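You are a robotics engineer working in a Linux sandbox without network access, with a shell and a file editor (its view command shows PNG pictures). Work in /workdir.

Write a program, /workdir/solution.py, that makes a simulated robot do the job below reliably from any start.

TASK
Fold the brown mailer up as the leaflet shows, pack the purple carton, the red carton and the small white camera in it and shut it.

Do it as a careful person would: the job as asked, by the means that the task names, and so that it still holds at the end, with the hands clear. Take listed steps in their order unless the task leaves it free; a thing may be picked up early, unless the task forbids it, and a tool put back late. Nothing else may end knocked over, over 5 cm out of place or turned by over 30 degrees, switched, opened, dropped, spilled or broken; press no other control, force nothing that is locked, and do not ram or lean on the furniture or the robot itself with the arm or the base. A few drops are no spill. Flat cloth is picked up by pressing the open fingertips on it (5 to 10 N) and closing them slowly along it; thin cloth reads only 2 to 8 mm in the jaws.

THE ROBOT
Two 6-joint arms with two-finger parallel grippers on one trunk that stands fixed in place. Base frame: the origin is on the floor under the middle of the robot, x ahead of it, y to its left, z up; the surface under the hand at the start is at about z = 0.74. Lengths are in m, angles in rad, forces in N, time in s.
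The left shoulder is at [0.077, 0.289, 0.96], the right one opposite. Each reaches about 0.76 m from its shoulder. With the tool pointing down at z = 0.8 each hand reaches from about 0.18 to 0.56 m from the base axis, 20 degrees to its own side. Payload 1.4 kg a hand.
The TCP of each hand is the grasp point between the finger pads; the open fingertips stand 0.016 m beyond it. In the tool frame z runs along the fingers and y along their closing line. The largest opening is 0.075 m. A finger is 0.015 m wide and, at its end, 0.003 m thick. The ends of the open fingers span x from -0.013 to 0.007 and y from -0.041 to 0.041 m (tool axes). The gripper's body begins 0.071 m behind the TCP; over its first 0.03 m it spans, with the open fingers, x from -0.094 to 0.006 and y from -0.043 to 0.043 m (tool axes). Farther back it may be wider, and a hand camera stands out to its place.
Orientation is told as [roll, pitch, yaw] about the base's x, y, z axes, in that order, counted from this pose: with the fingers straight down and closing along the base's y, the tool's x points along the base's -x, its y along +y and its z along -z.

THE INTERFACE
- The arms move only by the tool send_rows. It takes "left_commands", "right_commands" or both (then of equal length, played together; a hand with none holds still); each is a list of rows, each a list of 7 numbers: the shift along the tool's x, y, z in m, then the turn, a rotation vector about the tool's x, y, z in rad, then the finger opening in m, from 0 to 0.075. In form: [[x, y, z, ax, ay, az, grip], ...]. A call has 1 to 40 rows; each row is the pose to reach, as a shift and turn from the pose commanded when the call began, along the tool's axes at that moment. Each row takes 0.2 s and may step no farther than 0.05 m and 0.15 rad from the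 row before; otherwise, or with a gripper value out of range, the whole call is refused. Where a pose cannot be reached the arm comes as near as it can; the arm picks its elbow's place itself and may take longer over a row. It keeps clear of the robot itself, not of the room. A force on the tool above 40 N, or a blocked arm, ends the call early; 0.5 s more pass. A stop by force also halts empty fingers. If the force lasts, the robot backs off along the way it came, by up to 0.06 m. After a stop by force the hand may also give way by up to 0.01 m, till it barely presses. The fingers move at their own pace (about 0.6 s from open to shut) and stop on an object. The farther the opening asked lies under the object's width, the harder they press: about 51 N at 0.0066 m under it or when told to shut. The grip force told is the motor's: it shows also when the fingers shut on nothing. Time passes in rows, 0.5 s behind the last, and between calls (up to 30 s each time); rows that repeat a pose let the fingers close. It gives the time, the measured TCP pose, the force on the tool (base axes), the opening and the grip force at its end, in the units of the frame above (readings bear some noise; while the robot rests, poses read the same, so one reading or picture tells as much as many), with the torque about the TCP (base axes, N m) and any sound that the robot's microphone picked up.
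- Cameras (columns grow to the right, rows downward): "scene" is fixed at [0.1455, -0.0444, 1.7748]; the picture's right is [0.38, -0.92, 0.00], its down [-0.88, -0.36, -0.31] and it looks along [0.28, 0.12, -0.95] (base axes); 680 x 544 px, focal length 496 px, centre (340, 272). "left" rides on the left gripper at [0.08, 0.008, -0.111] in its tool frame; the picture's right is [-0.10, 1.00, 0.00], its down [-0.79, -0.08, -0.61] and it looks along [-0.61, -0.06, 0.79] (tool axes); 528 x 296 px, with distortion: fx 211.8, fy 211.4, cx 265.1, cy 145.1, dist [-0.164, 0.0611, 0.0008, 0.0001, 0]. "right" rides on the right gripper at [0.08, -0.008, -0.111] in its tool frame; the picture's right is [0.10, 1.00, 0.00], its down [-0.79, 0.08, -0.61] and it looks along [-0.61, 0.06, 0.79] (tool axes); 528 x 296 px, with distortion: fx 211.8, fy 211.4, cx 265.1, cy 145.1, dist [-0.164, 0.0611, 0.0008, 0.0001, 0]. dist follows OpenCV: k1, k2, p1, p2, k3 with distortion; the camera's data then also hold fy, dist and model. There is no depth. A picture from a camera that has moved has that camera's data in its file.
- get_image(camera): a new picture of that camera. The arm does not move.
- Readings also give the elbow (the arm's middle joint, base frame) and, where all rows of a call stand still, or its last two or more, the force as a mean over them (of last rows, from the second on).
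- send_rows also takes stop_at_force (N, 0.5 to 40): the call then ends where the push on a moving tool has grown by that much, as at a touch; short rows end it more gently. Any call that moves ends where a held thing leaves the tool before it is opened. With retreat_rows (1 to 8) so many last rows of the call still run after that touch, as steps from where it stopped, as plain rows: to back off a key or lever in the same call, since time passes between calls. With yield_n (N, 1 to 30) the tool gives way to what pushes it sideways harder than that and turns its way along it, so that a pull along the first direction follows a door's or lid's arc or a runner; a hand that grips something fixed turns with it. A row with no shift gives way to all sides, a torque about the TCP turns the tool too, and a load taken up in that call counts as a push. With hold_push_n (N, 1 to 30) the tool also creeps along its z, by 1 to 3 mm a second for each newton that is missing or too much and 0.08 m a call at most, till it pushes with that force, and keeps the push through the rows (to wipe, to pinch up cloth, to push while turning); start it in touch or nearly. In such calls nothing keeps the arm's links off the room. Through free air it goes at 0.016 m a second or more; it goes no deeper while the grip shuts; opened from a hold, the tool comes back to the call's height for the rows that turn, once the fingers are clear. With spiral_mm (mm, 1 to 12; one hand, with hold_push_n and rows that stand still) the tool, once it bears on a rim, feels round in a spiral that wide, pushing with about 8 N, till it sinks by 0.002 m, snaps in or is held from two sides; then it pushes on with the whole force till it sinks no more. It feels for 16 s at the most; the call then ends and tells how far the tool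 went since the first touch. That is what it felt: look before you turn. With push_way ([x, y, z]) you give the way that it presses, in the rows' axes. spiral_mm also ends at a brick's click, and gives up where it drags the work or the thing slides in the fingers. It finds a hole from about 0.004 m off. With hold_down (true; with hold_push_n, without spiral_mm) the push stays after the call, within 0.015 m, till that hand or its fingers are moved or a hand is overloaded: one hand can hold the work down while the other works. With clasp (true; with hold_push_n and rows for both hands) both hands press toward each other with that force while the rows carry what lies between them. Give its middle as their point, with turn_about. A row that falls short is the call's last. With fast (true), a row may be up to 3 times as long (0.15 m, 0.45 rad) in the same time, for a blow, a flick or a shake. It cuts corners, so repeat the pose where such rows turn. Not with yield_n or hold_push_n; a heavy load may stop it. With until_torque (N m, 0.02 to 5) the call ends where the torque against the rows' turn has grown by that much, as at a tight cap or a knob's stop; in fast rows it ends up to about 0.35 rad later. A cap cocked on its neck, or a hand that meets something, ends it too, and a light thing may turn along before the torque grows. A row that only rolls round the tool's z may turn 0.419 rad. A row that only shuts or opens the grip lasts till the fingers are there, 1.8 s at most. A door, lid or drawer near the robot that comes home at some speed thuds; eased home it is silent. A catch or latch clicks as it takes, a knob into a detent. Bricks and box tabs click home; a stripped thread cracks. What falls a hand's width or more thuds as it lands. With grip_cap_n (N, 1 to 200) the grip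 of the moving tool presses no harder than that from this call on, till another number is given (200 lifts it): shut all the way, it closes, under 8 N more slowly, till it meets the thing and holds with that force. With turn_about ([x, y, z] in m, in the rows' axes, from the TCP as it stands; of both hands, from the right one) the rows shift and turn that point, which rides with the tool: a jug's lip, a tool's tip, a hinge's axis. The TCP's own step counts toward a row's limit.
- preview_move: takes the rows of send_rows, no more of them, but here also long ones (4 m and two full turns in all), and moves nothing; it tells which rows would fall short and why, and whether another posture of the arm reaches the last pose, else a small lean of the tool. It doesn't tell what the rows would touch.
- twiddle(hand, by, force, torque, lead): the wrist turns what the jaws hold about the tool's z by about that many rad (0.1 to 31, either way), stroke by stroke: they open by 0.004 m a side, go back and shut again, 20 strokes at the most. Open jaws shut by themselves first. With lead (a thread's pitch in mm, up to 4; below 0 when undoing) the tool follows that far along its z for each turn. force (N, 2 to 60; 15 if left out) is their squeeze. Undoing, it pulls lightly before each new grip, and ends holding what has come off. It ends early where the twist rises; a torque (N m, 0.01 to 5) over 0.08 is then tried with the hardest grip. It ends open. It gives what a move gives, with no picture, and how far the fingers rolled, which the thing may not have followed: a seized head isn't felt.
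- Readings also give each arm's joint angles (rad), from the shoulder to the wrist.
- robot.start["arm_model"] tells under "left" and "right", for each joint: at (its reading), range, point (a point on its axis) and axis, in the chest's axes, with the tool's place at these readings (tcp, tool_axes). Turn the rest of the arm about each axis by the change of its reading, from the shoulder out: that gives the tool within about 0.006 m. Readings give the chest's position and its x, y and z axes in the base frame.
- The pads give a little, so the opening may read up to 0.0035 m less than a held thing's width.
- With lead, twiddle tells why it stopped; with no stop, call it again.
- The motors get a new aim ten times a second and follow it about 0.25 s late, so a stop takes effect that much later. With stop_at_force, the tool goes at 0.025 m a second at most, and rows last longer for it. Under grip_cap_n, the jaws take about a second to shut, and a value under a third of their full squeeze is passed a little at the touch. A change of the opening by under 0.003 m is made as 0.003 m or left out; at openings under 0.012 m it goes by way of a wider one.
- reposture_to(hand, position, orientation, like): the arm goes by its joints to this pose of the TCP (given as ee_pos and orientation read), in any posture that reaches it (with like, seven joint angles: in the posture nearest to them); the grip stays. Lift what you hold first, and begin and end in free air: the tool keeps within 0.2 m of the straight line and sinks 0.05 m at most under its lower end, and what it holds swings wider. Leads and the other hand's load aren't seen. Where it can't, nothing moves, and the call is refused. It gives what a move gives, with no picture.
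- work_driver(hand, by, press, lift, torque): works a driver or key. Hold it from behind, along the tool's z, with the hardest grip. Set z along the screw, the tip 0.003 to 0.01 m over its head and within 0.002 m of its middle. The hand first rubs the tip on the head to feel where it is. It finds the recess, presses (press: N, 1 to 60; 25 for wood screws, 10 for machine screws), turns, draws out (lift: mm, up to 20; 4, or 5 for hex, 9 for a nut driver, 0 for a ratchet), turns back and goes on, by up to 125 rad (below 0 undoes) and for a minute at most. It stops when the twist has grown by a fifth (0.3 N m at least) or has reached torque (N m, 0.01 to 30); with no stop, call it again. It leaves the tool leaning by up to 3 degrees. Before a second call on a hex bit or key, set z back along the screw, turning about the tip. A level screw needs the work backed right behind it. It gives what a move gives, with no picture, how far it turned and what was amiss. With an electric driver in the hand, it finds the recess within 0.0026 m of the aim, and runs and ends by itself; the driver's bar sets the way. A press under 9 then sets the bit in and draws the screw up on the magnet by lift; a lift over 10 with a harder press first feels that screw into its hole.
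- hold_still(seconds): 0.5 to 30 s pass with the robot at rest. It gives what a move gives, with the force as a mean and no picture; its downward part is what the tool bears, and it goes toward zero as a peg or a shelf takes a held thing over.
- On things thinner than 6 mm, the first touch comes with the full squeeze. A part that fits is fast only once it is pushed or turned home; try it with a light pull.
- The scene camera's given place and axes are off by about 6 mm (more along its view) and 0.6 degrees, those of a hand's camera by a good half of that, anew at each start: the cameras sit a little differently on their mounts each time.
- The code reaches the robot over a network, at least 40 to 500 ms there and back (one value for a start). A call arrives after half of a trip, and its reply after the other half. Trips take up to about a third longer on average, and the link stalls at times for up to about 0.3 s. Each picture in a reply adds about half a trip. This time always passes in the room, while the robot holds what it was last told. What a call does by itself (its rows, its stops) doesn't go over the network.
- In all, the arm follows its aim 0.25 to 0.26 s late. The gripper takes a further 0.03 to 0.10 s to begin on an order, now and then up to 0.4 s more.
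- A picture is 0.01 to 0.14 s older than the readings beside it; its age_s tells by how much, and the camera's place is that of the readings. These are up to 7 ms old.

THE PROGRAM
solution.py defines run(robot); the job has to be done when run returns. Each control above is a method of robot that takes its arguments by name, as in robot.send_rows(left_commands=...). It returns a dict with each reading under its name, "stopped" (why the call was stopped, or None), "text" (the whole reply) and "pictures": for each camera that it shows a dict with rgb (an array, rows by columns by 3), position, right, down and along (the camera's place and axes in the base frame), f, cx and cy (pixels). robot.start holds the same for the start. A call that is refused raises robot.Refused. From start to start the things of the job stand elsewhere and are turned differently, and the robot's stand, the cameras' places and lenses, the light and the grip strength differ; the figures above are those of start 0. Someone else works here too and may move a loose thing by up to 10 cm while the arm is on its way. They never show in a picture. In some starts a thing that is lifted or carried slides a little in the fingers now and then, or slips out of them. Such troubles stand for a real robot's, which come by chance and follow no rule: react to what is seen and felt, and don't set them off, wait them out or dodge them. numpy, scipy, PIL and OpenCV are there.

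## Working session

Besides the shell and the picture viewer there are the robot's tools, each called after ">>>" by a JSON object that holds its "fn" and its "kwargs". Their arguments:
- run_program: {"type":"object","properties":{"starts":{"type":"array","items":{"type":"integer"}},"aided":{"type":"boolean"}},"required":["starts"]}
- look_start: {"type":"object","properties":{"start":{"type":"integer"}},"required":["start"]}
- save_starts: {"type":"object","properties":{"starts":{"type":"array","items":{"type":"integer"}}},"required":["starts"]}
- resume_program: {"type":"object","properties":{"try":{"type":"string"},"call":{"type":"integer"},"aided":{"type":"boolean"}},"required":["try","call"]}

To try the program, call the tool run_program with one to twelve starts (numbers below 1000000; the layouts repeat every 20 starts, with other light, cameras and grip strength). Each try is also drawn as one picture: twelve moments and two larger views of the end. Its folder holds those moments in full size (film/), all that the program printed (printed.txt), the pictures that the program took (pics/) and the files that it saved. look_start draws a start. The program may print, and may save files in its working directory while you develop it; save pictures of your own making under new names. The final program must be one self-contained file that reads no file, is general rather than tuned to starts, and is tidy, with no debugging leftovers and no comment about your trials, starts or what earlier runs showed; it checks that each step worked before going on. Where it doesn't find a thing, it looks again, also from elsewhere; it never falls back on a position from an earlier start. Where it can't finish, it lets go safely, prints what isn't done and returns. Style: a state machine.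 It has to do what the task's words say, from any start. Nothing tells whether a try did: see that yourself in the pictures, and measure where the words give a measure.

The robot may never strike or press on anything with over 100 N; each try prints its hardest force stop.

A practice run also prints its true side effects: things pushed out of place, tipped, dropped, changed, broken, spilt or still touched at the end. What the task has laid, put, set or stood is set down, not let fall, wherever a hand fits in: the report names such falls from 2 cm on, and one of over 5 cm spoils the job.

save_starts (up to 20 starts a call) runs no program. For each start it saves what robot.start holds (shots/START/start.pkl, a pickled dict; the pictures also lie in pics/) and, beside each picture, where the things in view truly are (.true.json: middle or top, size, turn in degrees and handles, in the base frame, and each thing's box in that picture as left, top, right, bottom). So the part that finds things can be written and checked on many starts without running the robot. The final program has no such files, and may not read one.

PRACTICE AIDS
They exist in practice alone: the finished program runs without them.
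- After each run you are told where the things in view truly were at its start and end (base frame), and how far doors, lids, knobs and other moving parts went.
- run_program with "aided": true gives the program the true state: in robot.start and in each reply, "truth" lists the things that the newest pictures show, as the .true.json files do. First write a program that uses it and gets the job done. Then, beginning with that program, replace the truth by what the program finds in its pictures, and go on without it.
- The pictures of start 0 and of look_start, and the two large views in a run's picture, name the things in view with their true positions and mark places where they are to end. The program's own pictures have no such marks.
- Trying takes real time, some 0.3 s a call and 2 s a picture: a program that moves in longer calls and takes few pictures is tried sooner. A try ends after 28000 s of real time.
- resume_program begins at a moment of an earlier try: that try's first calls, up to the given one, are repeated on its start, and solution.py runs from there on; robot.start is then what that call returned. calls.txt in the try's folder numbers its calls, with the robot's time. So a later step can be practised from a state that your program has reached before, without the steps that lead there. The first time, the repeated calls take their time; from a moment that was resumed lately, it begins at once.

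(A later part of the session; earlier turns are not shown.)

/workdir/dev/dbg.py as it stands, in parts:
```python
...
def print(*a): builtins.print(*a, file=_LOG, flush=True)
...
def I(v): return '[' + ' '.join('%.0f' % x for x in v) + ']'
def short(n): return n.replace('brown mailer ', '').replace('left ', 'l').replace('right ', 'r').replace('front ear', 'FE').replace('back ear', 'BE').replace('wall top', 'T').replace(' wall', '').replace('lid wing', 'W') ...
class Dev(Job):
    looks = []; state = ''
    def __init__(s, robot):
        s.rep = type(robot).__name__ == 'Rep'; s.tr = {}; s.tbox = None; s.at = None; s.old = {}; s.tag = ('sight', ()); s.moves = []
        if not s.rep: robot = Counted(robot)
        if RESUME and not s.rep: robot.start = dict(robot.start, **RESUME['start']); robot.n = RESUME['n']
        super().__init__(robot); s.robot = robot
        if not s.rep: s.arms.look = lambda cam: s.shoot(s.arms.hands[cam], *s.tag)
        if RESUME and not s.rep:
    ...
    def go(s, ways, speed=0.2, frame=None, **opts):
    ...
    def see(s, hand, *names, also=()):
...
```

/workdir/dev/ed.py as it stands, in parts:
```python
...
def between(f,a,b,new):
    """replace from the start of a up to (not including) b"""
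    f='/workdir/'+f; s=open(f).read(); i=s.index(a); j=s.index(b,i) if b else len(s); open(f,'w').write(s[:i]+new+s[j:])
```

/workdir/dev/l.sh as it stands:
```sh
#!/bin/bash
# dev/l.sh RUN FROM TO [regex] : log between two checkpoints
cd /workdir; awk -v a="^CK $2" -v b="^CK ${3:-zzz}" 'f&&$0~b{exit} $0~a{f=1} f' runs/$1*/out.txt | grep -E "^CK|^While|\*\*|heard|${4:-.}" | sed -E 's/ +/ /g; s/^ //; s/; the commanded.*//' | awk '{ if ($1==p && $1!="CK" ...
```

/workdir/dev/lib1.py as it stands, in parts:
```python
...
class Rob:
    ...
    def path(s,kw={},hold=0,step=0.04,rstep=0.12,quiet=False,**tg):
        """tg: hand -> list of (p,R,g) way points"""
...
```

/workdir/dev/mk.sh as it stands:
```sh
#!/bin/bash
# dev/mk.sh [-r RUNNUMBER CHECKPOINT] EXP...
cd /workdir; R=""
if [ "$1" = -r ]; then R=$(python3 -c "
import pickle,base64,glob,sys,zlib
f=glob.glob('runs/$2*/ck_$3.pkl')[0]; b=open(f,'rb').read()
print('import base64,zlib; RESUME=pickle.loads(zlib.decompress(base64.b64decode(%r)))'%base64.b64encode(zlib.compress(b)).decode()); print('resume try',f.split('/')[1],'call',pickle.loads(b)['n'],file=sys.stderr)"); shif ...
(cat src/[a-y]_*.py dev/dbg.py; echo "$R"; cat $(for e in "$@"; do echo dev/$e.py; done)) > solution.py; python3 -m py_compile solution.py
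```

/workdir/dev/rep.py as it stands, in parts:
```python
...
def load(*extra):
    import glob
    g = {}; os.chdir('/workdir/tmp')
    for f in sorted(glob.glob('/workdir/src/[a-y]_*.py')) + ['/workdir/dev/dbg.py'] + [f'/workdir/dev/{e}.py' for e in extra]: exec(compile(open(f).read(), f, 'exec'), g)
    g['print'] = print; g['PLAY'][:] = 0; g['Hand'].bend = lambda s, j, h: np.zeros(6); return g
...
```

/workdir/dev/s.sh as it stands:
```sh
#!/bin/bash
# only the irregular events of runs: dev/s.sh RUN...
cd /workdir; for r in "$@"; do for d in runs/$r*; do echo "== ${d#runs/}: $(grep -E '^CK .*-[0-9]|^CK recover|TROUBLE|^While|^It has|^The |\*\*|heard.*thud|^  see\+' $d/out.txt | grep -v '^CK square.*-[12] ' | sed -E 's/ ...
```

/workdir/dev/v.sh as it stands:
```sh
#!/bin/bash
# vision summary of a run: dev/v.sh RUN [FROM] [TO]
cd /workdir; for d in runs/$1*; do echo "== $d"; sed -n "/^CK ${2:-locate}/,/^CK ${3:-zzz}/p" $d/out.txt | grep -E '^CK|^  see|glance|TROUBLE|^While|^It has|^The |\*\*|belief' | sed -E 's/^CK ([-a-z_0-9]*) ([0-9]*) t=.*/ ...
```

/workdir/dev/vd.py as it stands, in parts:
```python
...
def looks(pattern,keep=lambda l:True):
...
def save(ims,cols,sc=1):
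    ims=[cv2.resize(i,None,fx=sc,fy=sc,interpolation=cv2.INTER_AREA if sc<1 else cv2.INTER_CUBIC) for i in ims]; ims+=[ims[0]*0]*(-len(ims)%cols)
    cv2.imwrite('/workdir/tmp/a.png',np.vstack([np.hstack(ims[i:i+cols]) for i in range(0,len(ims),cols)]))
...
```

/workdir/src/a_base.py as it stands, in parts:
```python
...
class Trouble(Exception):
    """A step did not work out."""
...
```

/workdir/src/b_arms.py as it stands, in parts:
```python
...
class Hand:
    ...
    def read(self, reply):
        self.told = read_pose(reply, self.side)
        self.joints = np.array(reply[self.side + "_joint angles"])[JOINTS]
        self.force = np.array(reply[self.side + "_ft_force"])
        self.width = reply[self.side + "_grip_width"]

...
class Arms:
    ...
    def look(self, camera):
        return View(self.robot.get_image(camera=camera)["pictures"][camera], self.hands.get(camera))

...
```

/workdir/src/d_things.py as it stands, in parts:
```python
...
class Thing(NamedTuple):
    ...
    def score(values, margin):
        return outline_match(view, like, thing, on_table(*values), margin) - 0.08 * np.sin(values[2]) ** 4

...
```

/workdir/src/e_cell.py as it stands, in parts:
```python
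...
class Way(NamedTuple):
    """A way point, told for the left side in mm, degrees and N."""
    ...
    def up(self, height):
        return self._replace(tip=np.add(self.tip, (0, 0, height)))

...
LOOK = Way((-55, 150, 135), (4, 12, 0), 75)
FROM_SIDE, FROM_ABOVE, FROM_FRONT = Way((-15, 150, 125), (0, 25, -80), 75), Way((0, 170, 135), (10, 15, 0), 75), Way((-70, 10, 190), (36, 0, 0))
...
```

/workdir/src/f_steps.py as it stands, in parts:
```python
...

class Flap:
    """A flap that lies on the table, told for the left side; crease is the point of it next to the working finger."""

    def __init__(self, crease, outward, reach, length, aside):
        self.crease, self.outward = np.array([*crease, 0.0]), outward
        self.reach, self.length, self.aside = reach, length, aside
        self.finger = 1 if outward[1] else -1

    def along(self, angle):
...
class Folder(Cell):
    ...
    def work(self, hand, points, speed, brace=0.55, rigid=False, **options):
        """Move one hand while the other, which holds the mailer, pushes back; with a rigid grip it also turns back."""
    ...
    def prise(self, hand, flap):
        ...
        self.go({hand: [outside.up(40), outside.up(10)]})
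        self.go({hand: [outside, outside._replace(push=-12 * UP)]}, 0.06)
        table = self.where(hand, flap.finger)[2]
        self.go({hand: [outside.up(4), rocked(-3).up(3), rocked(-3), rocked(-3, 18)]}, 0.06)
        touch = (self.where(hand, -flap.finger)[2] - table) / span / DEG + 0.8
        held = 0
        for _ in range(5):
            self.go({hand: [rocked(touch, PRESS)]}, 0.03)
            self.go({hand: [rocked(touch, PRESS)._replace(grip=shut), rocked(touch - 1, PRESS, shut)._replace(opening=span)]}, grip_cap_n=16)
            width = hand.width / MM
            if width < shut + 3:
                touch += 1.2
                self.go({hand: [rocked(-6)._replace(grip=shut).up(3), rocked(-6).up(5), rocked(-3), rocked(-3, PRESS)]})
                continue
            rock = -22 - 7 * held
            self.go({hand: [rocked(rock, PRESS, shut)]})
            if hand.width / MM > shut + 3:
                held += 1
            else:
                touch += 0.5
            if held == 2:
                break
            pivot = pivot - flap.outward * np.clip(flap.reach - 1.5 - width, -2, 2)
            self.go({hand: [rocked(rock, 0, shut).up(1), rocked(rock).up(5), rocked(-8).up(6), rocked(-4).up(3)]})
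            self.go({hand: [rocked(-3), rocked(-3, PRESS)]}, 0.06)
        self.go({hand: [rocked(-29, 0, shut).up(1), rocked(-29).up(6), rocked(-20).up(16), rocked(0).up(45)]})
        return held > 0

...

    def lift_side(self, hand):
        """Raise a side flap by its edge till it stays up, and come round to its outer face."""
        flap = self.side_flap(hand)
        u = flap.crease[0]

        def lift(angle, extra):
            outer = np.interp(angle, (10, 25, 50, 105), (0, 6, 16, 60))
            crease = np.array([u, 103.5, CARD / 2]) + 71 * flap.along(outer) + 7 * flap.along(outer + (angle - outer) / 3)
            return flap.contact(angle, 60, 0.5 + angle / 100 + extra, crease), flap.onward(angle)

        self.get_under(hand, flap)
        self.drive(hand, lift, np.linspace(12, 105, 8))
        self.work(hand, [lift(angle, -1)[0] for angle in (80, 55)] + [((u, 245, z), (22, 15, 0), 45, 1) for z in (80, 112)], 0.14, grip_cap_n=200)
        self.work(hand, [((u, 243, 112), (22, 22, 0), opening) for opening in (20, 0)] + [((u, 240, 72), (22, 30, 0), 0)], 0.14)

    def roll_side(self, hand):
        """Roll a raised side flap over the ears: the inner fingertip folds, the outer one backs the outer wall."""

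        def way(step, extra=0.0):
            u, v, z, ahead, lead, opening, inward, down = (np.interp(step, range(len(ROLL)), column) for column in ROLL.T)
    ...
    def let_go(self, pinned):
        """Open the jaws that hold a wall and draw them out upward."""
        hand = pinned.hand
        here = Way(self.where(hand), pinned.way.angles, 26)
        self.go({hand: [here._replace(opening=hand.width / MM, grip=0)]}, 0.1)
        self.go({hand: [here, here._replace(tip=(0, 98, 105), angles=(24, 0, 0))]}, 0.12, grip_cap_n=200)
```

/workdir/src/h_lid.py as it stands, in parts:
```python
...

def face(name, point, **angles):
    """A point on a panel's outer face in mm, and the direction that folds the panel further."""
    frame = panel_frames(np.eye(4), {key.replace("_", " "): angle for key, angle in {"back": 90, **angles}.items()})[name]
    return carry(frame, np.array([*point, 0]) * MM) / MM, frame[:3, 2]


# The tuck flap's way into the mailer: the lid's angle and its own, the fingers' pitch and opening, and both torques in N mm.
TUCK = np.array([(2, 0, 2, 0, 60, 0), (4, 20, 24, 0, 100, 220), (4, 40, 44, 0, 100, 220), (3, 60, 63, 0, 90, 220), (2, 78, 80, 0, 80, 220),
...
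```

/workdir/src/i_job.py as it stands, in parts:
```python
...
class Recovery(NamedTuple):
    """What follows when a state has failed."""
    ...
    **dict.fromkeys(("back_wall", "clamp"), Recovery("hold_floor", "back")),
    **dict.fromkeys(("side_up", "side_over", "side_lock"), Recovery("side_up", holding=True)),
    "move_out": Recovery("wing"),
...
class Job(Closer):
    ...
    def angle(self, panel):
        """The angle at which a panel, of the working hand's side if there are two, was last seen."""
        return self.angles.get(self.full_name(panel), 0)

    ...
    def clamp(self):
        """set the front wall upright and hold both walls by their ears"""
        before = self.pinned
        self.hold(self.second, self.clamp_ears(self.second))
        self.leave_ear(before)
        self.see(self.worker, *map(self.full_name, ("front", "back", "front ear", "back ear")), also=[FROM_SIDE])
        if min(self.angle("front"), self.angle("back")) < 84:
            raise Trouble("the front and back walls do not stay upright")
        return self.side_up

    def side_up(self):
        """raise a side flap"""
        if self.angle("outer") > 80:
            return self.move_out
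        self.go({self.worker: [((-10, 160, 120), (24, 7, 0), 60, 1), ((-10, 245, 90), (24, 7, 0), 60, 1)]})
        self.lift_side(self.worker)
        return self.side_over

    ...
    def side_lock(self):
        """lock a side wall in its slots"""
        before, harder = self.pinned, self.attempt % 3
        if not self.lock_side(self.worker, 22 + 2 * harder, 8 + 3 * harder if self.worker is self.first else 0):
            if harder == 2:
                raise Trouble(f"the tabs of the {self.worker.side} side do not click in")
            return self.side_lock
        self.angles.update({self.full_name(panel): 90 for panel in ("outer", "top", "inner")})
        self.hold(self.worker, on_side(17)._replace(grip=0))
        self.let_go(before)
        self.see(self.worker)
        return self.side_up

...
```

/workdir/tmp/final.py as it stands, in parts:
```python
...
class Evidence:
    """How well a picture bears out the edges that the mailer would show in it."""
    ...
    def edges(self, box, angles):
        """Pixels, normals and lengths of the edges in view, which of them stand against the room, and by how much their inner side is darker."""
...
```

```bash
cd /workdir && cat > tmp/edit.py <<'P'
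import sys,re; sys.path.insert(0,'dev'); from ed import *
f='src/h_lid.py'; t=open(f).read(); a=t.index('def face('); b=t.index("# The tuck flap's way"); face=t[a:b]; open(f,'w').write(t[:a]+t[b:])
f='src/f_steps.py'
sub(f,'class Flap:',face+'class Flap:')
sub(f,'grip_cap_n=16)','grip_cap_n=13)'); sub(f,'width, -2, 2)','width, -2, 4)')
sub(f,'''    def lift_side(self, hand):
        """Raise a side flap by its edge till it stays up, and come round to its outer face."""''','''    def push_ear_in(self, hand, ear):
        """Turn an ear that stands out over the side flap back in with a fingertip."""
        first = self.angles[f"{hand.side} {ear}"]
        u, ahead = (-110, 22) if ear == "front ear" else (110, 42)

        def way(angle, force=0):
            point, onward = face("left " + ear, (u, 139), front=90, **{"left " + ear: angle})
            return Way(point - 4 * onward, (ahead, 20, 0), push=force * onward)

        self.go({hand: [way(first - 25).up(70), way(first - 25)]})
        self.work(hand, [way(angle, 2) for angle in np.linspace(first, 135, 5)], 0.08, rest=6)
        self.work(hand, [way(100), way(70), way(70).up(70)], 0.14)

    def lift_side(self, hand):
        """Raise a side flap by its edge till it stays up, and come round to its outer face."""''')
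sub(f,'''((u, 240, 72), (22, 30, 0), 0)], 0.14)
''','''((u, 240, 72), (22, 30, 0), 0)], 0.14)
        panels = [hand.side + " outer", hand.side + " inner"]
        _, angles, _ = fit_mailer([Evidence(self.arms.look(hand.side))], self.box, self.angles, panels, 0)
        if sum(angles[panel] for panel in panels) < 30:
            raise Trouble(f"the {hand.side} side flap has not come up")
''')
f='src/i_job.py'
sub(f,'''("side_up", "side_over", "side_lock"), Recovery("side_up", holding=True)''','''("ears_in", "side_up", "side_over", "side_lock"), Recovery("ears_in", holding=True)''')
between(f,'''        self.see(self.worker, *map(self.full_name, ("front", "back", "front ear"''','''        self.go({self.worker: [((-10, 160, 120), (24''','''        self.see(self.worker, "front", "back", also=[FROM_SIDE])
        if min(self.angle("front"), self.angle("back")) < 84:
            raise Trouble("the front and back walls do not stay upright")
        return self.ears_in

    def ears_in(self):
        """turn in an ear that would keep a side flap down"""
        if self.angle("outer") > 80:
            return self.move_out
        ears = ("front ear", "back ear")
        self.see(self.worker, *map(self.full_name, ears), also=[FROM_SIDE])
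        ear = min(ears, key=self.angle)
        if self.angle(ear) > 87 - 2 * self.attempt:
            return self.side_up
        self.push_ear_in(self.worker, ear)
        return self.ears_in

    def side_up(self):
        """raise a side flap"""
''')
sub(f,'''        self.let_go(before)
        self.see(self.worker)
        return self.side_up''','''        self.let_go(before)
        self.go({self.worker: [LOOK]})
        return self.ears_in''')
sub('dev/dbg.py','class Dev(Job):','''_fit = fit_mailer
def fit_mailer(pictures, box, angles, sought, reach):
    r = _fit(pictures, box, angles, sought, reach)
    if not reach: print('  see flap', I([r[1][n] for n in sought]), 'q%.2f' % r[2])
    return r
class Dev(Job):''')
P
python3 tmp/edit.py
dev/mk.sh -r 090 clamp_r go
```

```text
resume try 090_start20 call 236
```

>>> {"fn": "resume_program", "kwargs": {"try": "090_start20", "call": 236, "aided": true}}

```text
start 20: the program ran to its end; ended at 1096 s after 370 calls; force stops 1, the hardest at 40 N; side effects: none; picture: runs/091_start20/film.png
truly, at the start (base frame, m): brown mailer middle [0.294, 0.017, 0.741], turned -92.0 degrees; purple carton middle [0.467, -0.181, 0.748], turned -108.0 degrees; brown mailer inside top [0.298, 0.017, 0.743], turned -92.0 degrees; red carton middle [0.598, -0.184, 0.748], turned -71.0 degrees; small white camera middle [0.474, 0.261, 0.754], turned -71.0 degrees; brown mailer right outer wall middle [0.29, -0.122, 0.741], turned to 0.0 degrees (shut 90.0, open 0.0); brown mailer right wall top middle [0.289, -0.16, 0.741], turned to 0.0 degrees (shut 90.0, open 0.0); brown mailer left outer wall middle [0.299, 0.156, 0.741], turned to 0.0 degrees (shut 90.0, open 0.0); brown mailer right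 inner wall middle [0.287, -0.199, 0.741], turned to 0.0 degrees (shut 90.0, open 0.0); brown mailer left back ear middle [0.394, 0.142, 0.741], turned to 0.0 degrees (shut 90.0, open 0.0); brown mailer right back ear middle [0.386, -0.113, 0.741], turned to 0.0 degrees (shut 90.0, open 0.0); brown mailer left wall top middle [0.3, 0.195, 0.741], turned to 0.0 degrees (shut 90.0, open 0.0); brown mailer right front ear middle [0.195, -0.107, 0.741], turned to -0.0 degrees (shut 90.0, open 0.0); brown mailer back wall middle [0.391, 0.014, 0.741], turned to -0.0 degrees (shut 90.0, open 0.0); brown mailer left front ear middle [0.203, 0.148, 0.741], turned to -0.0 degrees (shut 90.0, open 0.0); brown mailer left inner wall middle [0.301, 0.233, 0.741], turned to 0.0 degrees (shut 90.0, open 0.0)
truly, at the end (base frame, m): brown mailer right wall top middle [0.402, -0.1, 0.812], turned to 92.7 degrees (shut 90.0, open 0.0); brown mailer left wall top middle [0.407, 0.101, 0.813], turned to 83.7 degrees (shut 90.0, open 0.0); brown mailer right front ear middle [0.368, -0.099, 0.776], turned to 89.6 degrees (shut 90.0, open 0.0); brown mailer right outer wall middle [0.402, -0.103, 0.777], turned to 89.6 degrees (shut 90.0, open 0.0); brown mailer right lid wing middle [0.403, -0.091, 0.784], turned to 92.3 degrees (shut 90.0, open 0.0); brown mailer left outer wall middle [0.407, 0.104, 0.777], turned to 89.6 degrees (shut 90.0, open 0.0); brown mailer left lid wing middle [0.407, 0.093, 0.784], turned to 89.5 degrees (shut 90.0, open 0.0); brown mailer right inner wall middle [0.402, -0.096, 0.777], turned to 86.7 degrees (shut 90.0, open 0.0); brown mailer left inner wall middle [0.406, 0.097, 0.778], turned to 95.7 degrees (shut 90.0, open 0.0); brown mailer lid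 middle [0.405, 0.0, 0.81], turned to 91.2 degrees (shut 90.0, open 0.0); travel bottle middle [0.445, -0.27, 0.782], turned -115.0 degrees; brown mailer front wall middle [0.342, 0.002, 0.777], turned to 89.4 degrees (shut 90.0, open 0.0); brown mailer tuck flap middle [0.345, 0.002, 0.776], turned to 88.4 degrees (shut 90.0, open 0.0); travel bottle middle [0.503, -0.27, 0.782], turned -90.0 degrees; brown mailer back wall middle [0.465, -0.001, 0.777], turned to 91.0 degrees (shut 90.0, open 0.0); travel bottle middle [0.445, -0.328, 0.782], turned -65.0 degrees
truly, parts that move: brown mailer right outer wall turns from 90 (shut) to 0 (open) degrees: 0 at the start, -1.2 to 90.6 on the way, 89.6 at the end; brown mailer right wall top turns from 90 (shut) to 0 (open) degrees: 0 at the start, -0.5 to 98 on the way, 92.7 at the end; brown mailer left outer wall turns from 90 (shut) to 0 (open) degrees: 0 at the start, -0.4 to 90.6 on the way, 89.6 at the end; brown mailer right inner wall turns from 90 (shut) to 0 (open) degrees: 0 at the start, 0 to 99.1 on the way, 86.7 at the end; brown mailer left back ear turns from 90 (shut) to 0 (open) degrees: 0 at the start, 0 to 172 on the way, 89.6 at the end; brown mailer right back ear turns from 90 (shut) to 0 (open) degrees: 0 at the start, 0 to 172 on the way, 89.6 at the end; brown mailer left wall top turns from 90 (shut) to 0 (open) degrees: 0 at the start, -0.7 to 85.9 on the way, 83.7 at the end; brown mailer right front ear turns from 90 (shut) to 0 (open) degrees: -0 at the start, -3.4 to 165.2 on the way, 89.6 at the end
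END inspect
```

```bash
cd /workdir && dev/s.sh 091; dev/v.sh 091 clamp; dev/l.sh 091 ears_in side_up . 800; echo; dev/l.sh 091 side_lock ears_in_r . 1500
```

```text
== 091_start20: ears_in_l-1@262|! raise a side flap: the left side flap has not come up.|recover_l@277|ears_in_l-2@282|side_up_l-1@287|! raise a side flap: the left side flap has not come up.|recover_l-1@297|ears_in_l-3@302|side_up_l-2@307|! raise a side flap: the left side flap has not come up.|recover_l-2@317|ears_in_l-4@322|side_up_l-3@327| * 347 stopped in row 3 (left hand): the held thing left the tool| * 352 stopped in row 5 (left hand): the held thing left the tool| * 356 stopped in row 6 (left hand): the held thing left the tool|! raise a side flap: the right side flap has not come up.|recover_r@382|ears_in_r-1@387|side_up_r-1@392| * 410 stopped in row 2 (right hand): the held thing left the tool| * 414 stopped in row 2 (right hand): the held thing left the tool| * 415 stopped (right hand): the held thing left the tool|ears_in_l-5@426|pick_r2-1@524|DONE t=1081
== runs/091_start20
clamp_r@237 front:91/91 back:96/92 m11 [1 2 -0] ears_in_l@254 lFE:75/74 lBE:98/99 m1 [1 1 -0] ears_in_l-1@262 lFE:86/92 lBE:95/99 m2 [0 1 -0] side_up_l@267 flap [23 -4] q0.18 While trying to raise a side flap: the left side flap has not come up. recover_l@277 m4 [-0 -1 -1] ears_in_l-2@282 lFE:86/92 lBE:94/99 m2 [1 -2 -1] side_up_l-1@287 flap [26 -2] q0.22 While trying to raise a side flap: the left side flap has not come up. recover_l-1@297 m2 [0 -2 -1] ears_in_l-3@302 lFE:86/92 lBE:96/99 m2 [1 -2 -1] side_up_l-2@307 flap [24 -6] q0.18 While trying to raise a side flap: the left side flap has not come up. recover_l-2@317 m2 [1 -2 -1] ears_in_l-4@322 lFE:86/92 lBE:96/99 m1 [1 -2 -1] side_up_l-3@327 flap [32 14] q0.24 side_over_l@337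 side_lock_l@346  ** STOP 347 stopped in row 3 (left hand): the held thing left the tool  ** STOP 352 stopped in row 5 (left hand): the held thing left the tool  ** STOP 356 stopped in row 6 (left hand): the held thing left the tool ears_in_r@367 rFE:89/89 rBE:93/90 m20 [3 0 -0] side_up_r@372 flap [26 -5] q0.30 While trying to raise a side flap: the right side flap has not come up. recover_r@382 m7 [2 2 0] ears_in_r-1@387 rFE:86/89 rBE:90/90 m2 [2 2 -0] side_up_r-1@392 flap [32 16] q0.30 side_over_r@402  ** STOP 410 stopped in row 2 (right hand): the held thing left the tool  ** STOP 414 stopped in row 2 (right hand): the held thing left the tool  ** STOP 415 stopped (right hand): the held thing left the tool side_lock_r@417 ears_in_l-5@426 move_out_l@426 m12 [1 -0 -0] wing_l@432 m4 [2 -0 0] lwing:101/99 m6 [3 -1 0] wing_r@456 m7 [2 0 -1] rwing:110/99 m5 [2 1 -1] pick_l3@483  pur q88 [89 205] e[1 -1 -1]  pur q86 [88 205] e[0 -1 -1] pick_r3@493  pur q75 [67 172] e[3 -2 -0]  pur q93 [62 171] e[-2 -2 -2]  pur q92 [63 171] e[-1 -1 -0] place_r3@502 m1 [2 1 -0] m4 [1 1 -1] count_in_r3@511 pick_r2@514  red q97 [190 190] e[-1 -3 -1]  red q83 [190 190] e[-0 -3 -1] pick_r2-1@524  red q52 [83 163] e[19 -2 1]  red q90 [64 170] e[-1 -2 -0]  red q92 [63 169] e[-2 -1 -0] place_r2@534 m3 [1 1 -0] m3 [1 0 -1] count_in_r2@543 pick_r1@546  sma q93 [90 260] e[1 -0 -0]  sma q77 [89 262] e[1 1 1] pick_l1@556  sma q78 [65 206] e[4 2 1]  sma q92 [62 204] e[1 1 -0] place_l1@564 m1 [1 0 -1] m4 [2 1 -0] count_in_l1@573 centre_l@576 shut_l@576 inspect_l@600 lid:91/91 m10 [3 1 -1] The mailer is folded up, packed and shut.
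CK ears_in_l 254 t=479|see lFE:75/74 lBE:98/99 m1 [1 1 -0] #|push_ear_in 260 l[-35 129 50] e[-1 0 -0] w0.0 F1|261 l[-30 76 50] e[-4 -4 -0] w0.0 F-1 lFE=155|262 l[-26 118 120] e[0 -1 -0] w0.0 F-1 lFE=92
ears_in_l-1 262 t=497|see 265 l[-15 150 125] e[-1 -1 -2] w75.1 F-0 box+[3 2 1 -1 0]|lFE:86/92 lBE:95/99 m2 [0 1 -0] #

CK side_lock_l 346 t=640|** STOP 347 stopped in row 3 (left hand): the held thing left the tool|lock_side 350 l[30 100 22] e[-8 1 1] w10.8 F8 T57.3 v95.0 rBE=91 lT=57 linner=121|351 l[30 100 22] e[-6 1 1] w10.8 F7 T58.2 v95.8|** STOP 352 stopped in row 5 (left hand): the held thing left the tool|lock_side 355 l[30 100 22] e[-10 2 -7] w11.1 F27 T71.7 v97.0 rBE=89 lT=72 linner=108 rFE=89|** STOP 356 stopped in row 6 (left hand): the held thing left the tool|lock_side 359 l[30 100 22] e[-3 2 0] w10.8 F4 T72.6 v96.7 rBE=91 box+[3 -1 0 0 0]|360 l[30 100 22] e[-3 1 1] w11.3 F6 T72.6 v97.1|heard click, click|lock_side 361 l[30 100 22] e[-8 1 -6] w12.2 F27 T79.9 v97.0 lT=80 linner=100|362 l[30 100 22] e[-1 1 1] w13.8 F-1 T79.5 v95.7|363 l[30 100 22] e[-6 1 -4] w13.5 F18 T83.2 v96.9 lT=83 linner=97|side_lock 364 l[30 100 22] e[-5 0 -3] w8.9 F15 lT=85 linner=95|let_go 365 r[3 98 14] e[1 1 -1] w2.7 F0 rBE=89 back=90|366 r[0 98 105] e[-2 0 -0] w25.7 F-1 rW=-2 front=90|side_lock 367 r[-55 150 135] e[-1 -0 0] w75.1 F-0 lid=-2
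```

View /workdir/runs/091_start20/film.png

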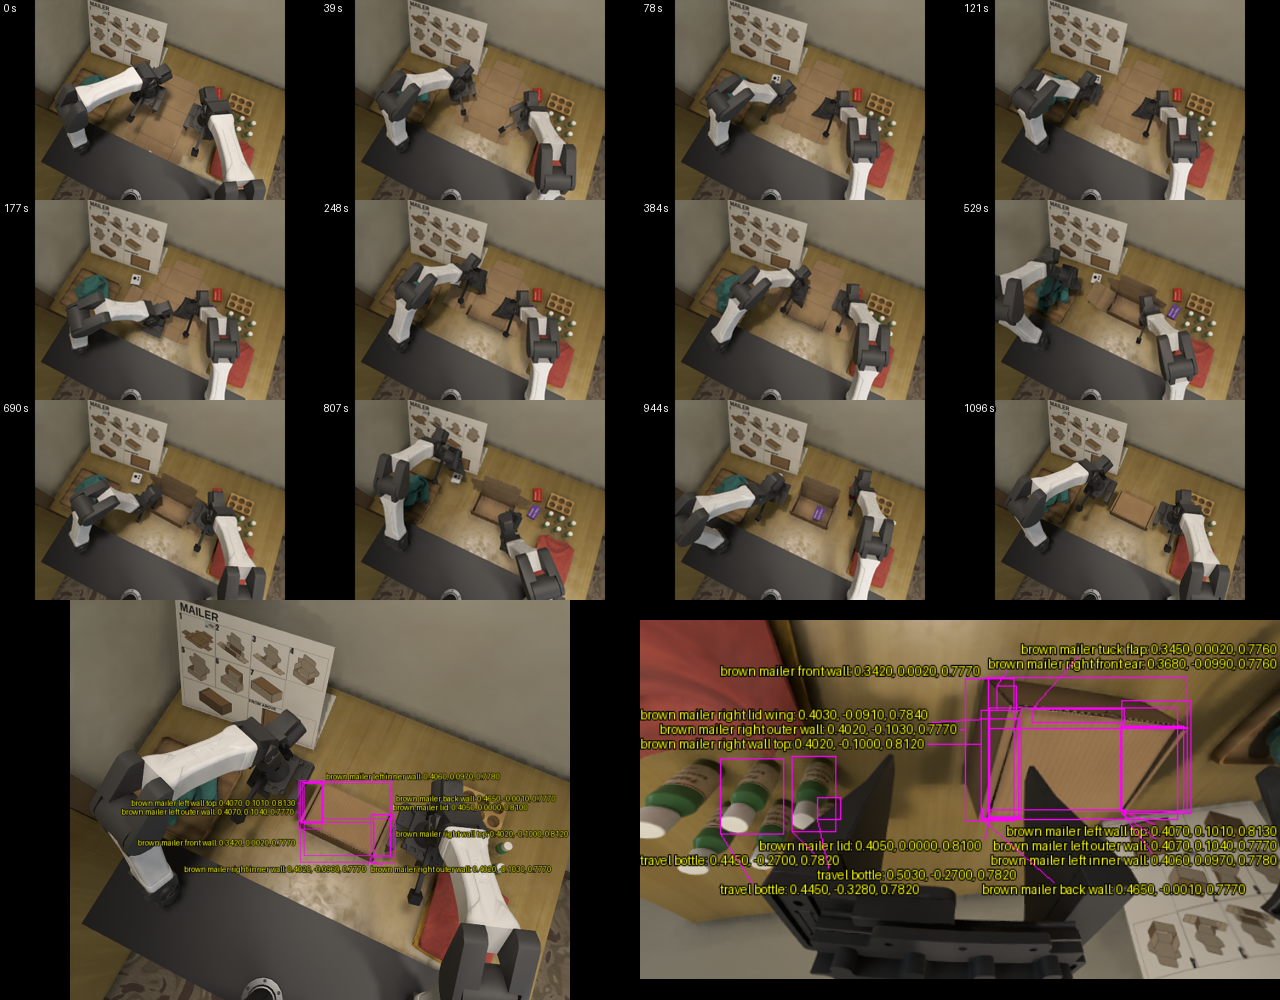

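```bash
cd /workdir && python3 - <<'P'
import pickle
am,L=pickle.load(open('runs/091_start20/looks.pkl','rb'))
import glob
idx=[]
for i,l in enumerate(L):
    if l['state']=='side_up':
        s=l['cam']; print(i,l['n'],s,[round(l['truth'][f'{s} {n}']['now']) for n in ('outer wall','wall top','inner wall')]); idx.append(i)
P
cat dev/lk.py | head -20
```

```text
6 277 left [28, 1, 17]
10 297 left [28, 1, 17]
14 317 left [28, 1, 17]
18 337 left [29, 1, 17]
21 382 right [61, 1, 17]
25 402 right [30, 1, 17]
import sys,glob,pickle,cv2,numpy as np
# usage: lk.py scale cols RUN:i,j,k ...  (indices of looks)
sc,cols=float(sys.argv[1]),int(sys.argv[2]); out=[]
for a in sys.argv[3:]:
    r,ix=a.split(':'); d=glob.glob('/workdir/runs/%s*'%r)[0] if '_' not in r else '/workdir/runs/'+r
    P=[p for p in sorted(glob.glob(d+'/pics/*.png'),key=lambda p:int(p.split('/')[-1].split('_')[0])) if '/000_' not in p]
    for i in ix.split(','):
        im=cv2.imread(P[int(i)]) if i[0]!='f' else cv2.imread(sorted(glob.glob(d+'/film/*.png'))[int(i[1:])])
        im=(255*(im/255.)**.8).astype(np.uint8); im=cv2.resize(im,(int(528*sc),int(296*sc)),interpolation=cv2.INTER_AREA if sc<1 else cv2.INTER_CUBIC)
        cv2.putText(im,r[-2:]+':'+i,(4,12),0,.4,(0,255,255),1); out.append(im)
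out+=[out[0]*0]*(-len(out)%cols)
cv2.imwrite('/workdir/tmp/a.png',np.vstack([np.hstack(out[i:i+cols]) for i in range(0,len(out),cols)]))
```

```bash
cd /workdir && ls dev/ | tr '\n' ' ' | cut -c1-900; echo; sed -n 1,30p dev/looks.py 2>/dev/null | cut -c1-260
```

```text
dbg.py e1.py e10.py e11.py e12.py e13.py e14.py e15.py e16.py e17.py e18.py e19.py e2.py e20.py e21.py e22.py e23.py e24.py e25.py e26.py e27.py e28.py e29.py e3.py e30.py e31.py e32.py e33.py e34.py e35.py e36.py e37.py e38.py e39.py e4.py e5.py e6.py e7.py e8.py e9.py ed.py f.sh fitflat.py g.sh go.py grasps.py k.sh l.sh layouts.py lib0.py lib1.py lk.py mailer.py mk.sh mont.py p.sh q.sh r1.py r2.py r3.py r4.py rep.py s.sh sag.py st.py top.py v.sh vd.py vis.py 
```

```bash
cd /workdir && cut -c1-240 dev/vd.py | head -30
```

```text
# vision data: recorded looks with their truth
import sys,glob,pickle,json,numpy as np,cv2,time
g={}
for f in sorted(glob.glob('/workdir/src/[a-y]_*.py')): exec(compile(open(f).read(),f,'exec'),g)
globals().update(g); np.set_printoptions(precision=1,suppress=True,linewidth=200)
def short(k): return k.replace(' lid wing',' wing').replace(' wall','').replace(' flap','')
class Look: pass
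def looks(pattern,keep=lambda l:True):
    for d in sorted(glob.glob('/workdir/runs/'+pattern+'*')):
        try: model,L=pickle.load(open(d+'/looks.pkl','rb'))
        except Exception: continue
        P=[p for p in sorted(glob.glob(d+'/pics/*.png'),key=lambda p:int(p.split('/')[-1].split('_')[0])) if '/000_' not in p]
        for i,(l,p) in enumerate(zip(L,P)):
            if l.get('tbox') is None or not keep(l): continue
            o=Look(); o.l=l; o.name=d.split('/')[-1].replace('_start','_')+':%d'%i; o.hands={}
            for side,st in l['hands'].items():
                h=Hand.__new__(Hand); h.__dict__.update(st); h.chain=Chain(model[side],np.array([0,0,.96])); o.hands[side]=h
            pic=json.load(open(p[:-3]+'json')); pic['rgb']=cv2.imread(p)[...,::-1].copy()
            o.hand=o.hands[l['cam']]; o.view=View(pic,o.hand); T=l['truth']
            o.to=l['box0']@inverse(l['tbox']); m=T['brown mailer']
            o.box=o.to@on_table(*m['centre'][:2],(m['yaw']+90)*DEG)
            o.angles={short(k):t['now'] for k,t in T.items() if 'now' in t}
            o.things={t.name:o.to@on_table(*T[t.name]['centre'][:2],((T[t.name]['yaw']+180)%180-90)*DEG) for t in THINGS if t.name in T}
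            yield o
def save(ims,cols,sc=1):
    ims=[cv2.resize(i,None,fx=sc,fy=sc,interpolation=cv2.INTER_AREA if sc<1 else cv2.INTER_CUBIC) for i in ims]; ims+=[ims[0]*0]*(-len(ims)%cols)
    cv2.imwrite('/workdir/tmp/a.png',np.vstack([np.hstack(ims[i:i+cols]) for i in range(0,len(ims),cols)]))
def grey(a,lo,hi): return cv2.cvtColor((np.clip((a-lo)/(hi-lo),0,1)*255).astype(np.uint8),cv2.COLOR_GRAY2BGR)
def bgr(v): return (255*(v.rgb[...,::-1]/255.)**.7).astype(np.uint8).copy()
```

```bash
cd /workdir && cat > tmp/t.py <<'P'
import sys; sys.path.insert(0,'dev'); from vd import *
ims=[]
for o in looks('091',lambda l:l['state']=='side_up'):
    if o.name.split(':')[1] not in ('6','21','25'): continue
    E=Evidence(o.view); s=o.hand.side
    print(o.name,[round(E.score(o.l['box'],{**o.l['angles'],s+' outer':a},2.5)) for a in range(0,80,5)], fit_mailer([E],o.l['box'],o.l['angles'],[s+' outer'],0)[1][s+' outer'])
    im=bgr(o.view)
    for a,c in ((0,(255,0,0)),(o.angles[s+' outer'],(0,255,0))):
        for p in E.edges(o.l['box'],{**o.l['angles'],s+' outer':a})[0]: cv2.circle(im,tuple(int(x) for x in p),1,c,-1)
    ims.append(im)
save(ims,3,.8)
P
python3 tmp/t.py
```

```text
091_20:6 [8, 9, 11, 22, 31, 36, 30, 16, 12, 17, 5, 5, 5, 1, -1, 4] 30.5
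091_20:21 [44, 49, 53, 48, 51, 68, 82, 47, 33, 38, 21, 24, 21, 24, 22, 17] 30.0
091_20:25 [39, 43, 40, 41, 39, 65, 59, 44, 30, 31, 24, 26, 25, 27, 22, 18] 32.0
```

View /workdir/tmp/a.png

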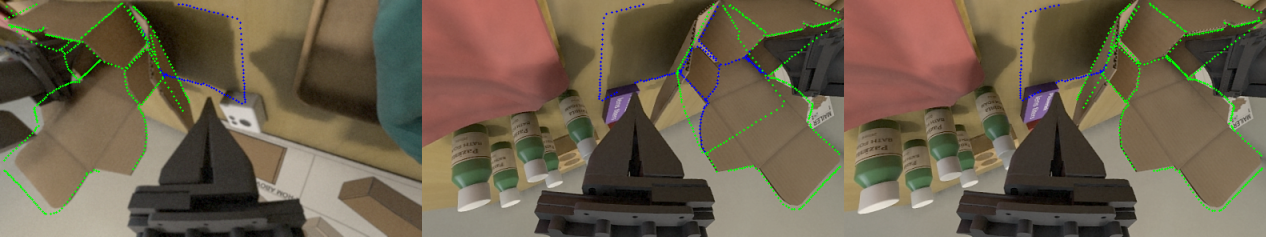

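```bash
cd /workdir && cat > tmp/edit.py <<'P'
import sys,re; sys.path.insert(0,'dev'); from ed import *
f='src/f_steps.py'
between(f,'        panels = [hand.side + " outer"','            raise Trouble(f"the {hand.side} side flap has not','''        outer = hand.side + " outer"
        _, angles, _ = fit_mailer([Evidence(self.arms.look(hand.side))], self.box, self.angles, [outer], 0)
        if angles[outer] < 12:
''')
P
python3 tmp/edit.py; dev/mk.sh go
```

```text
(no output)
```

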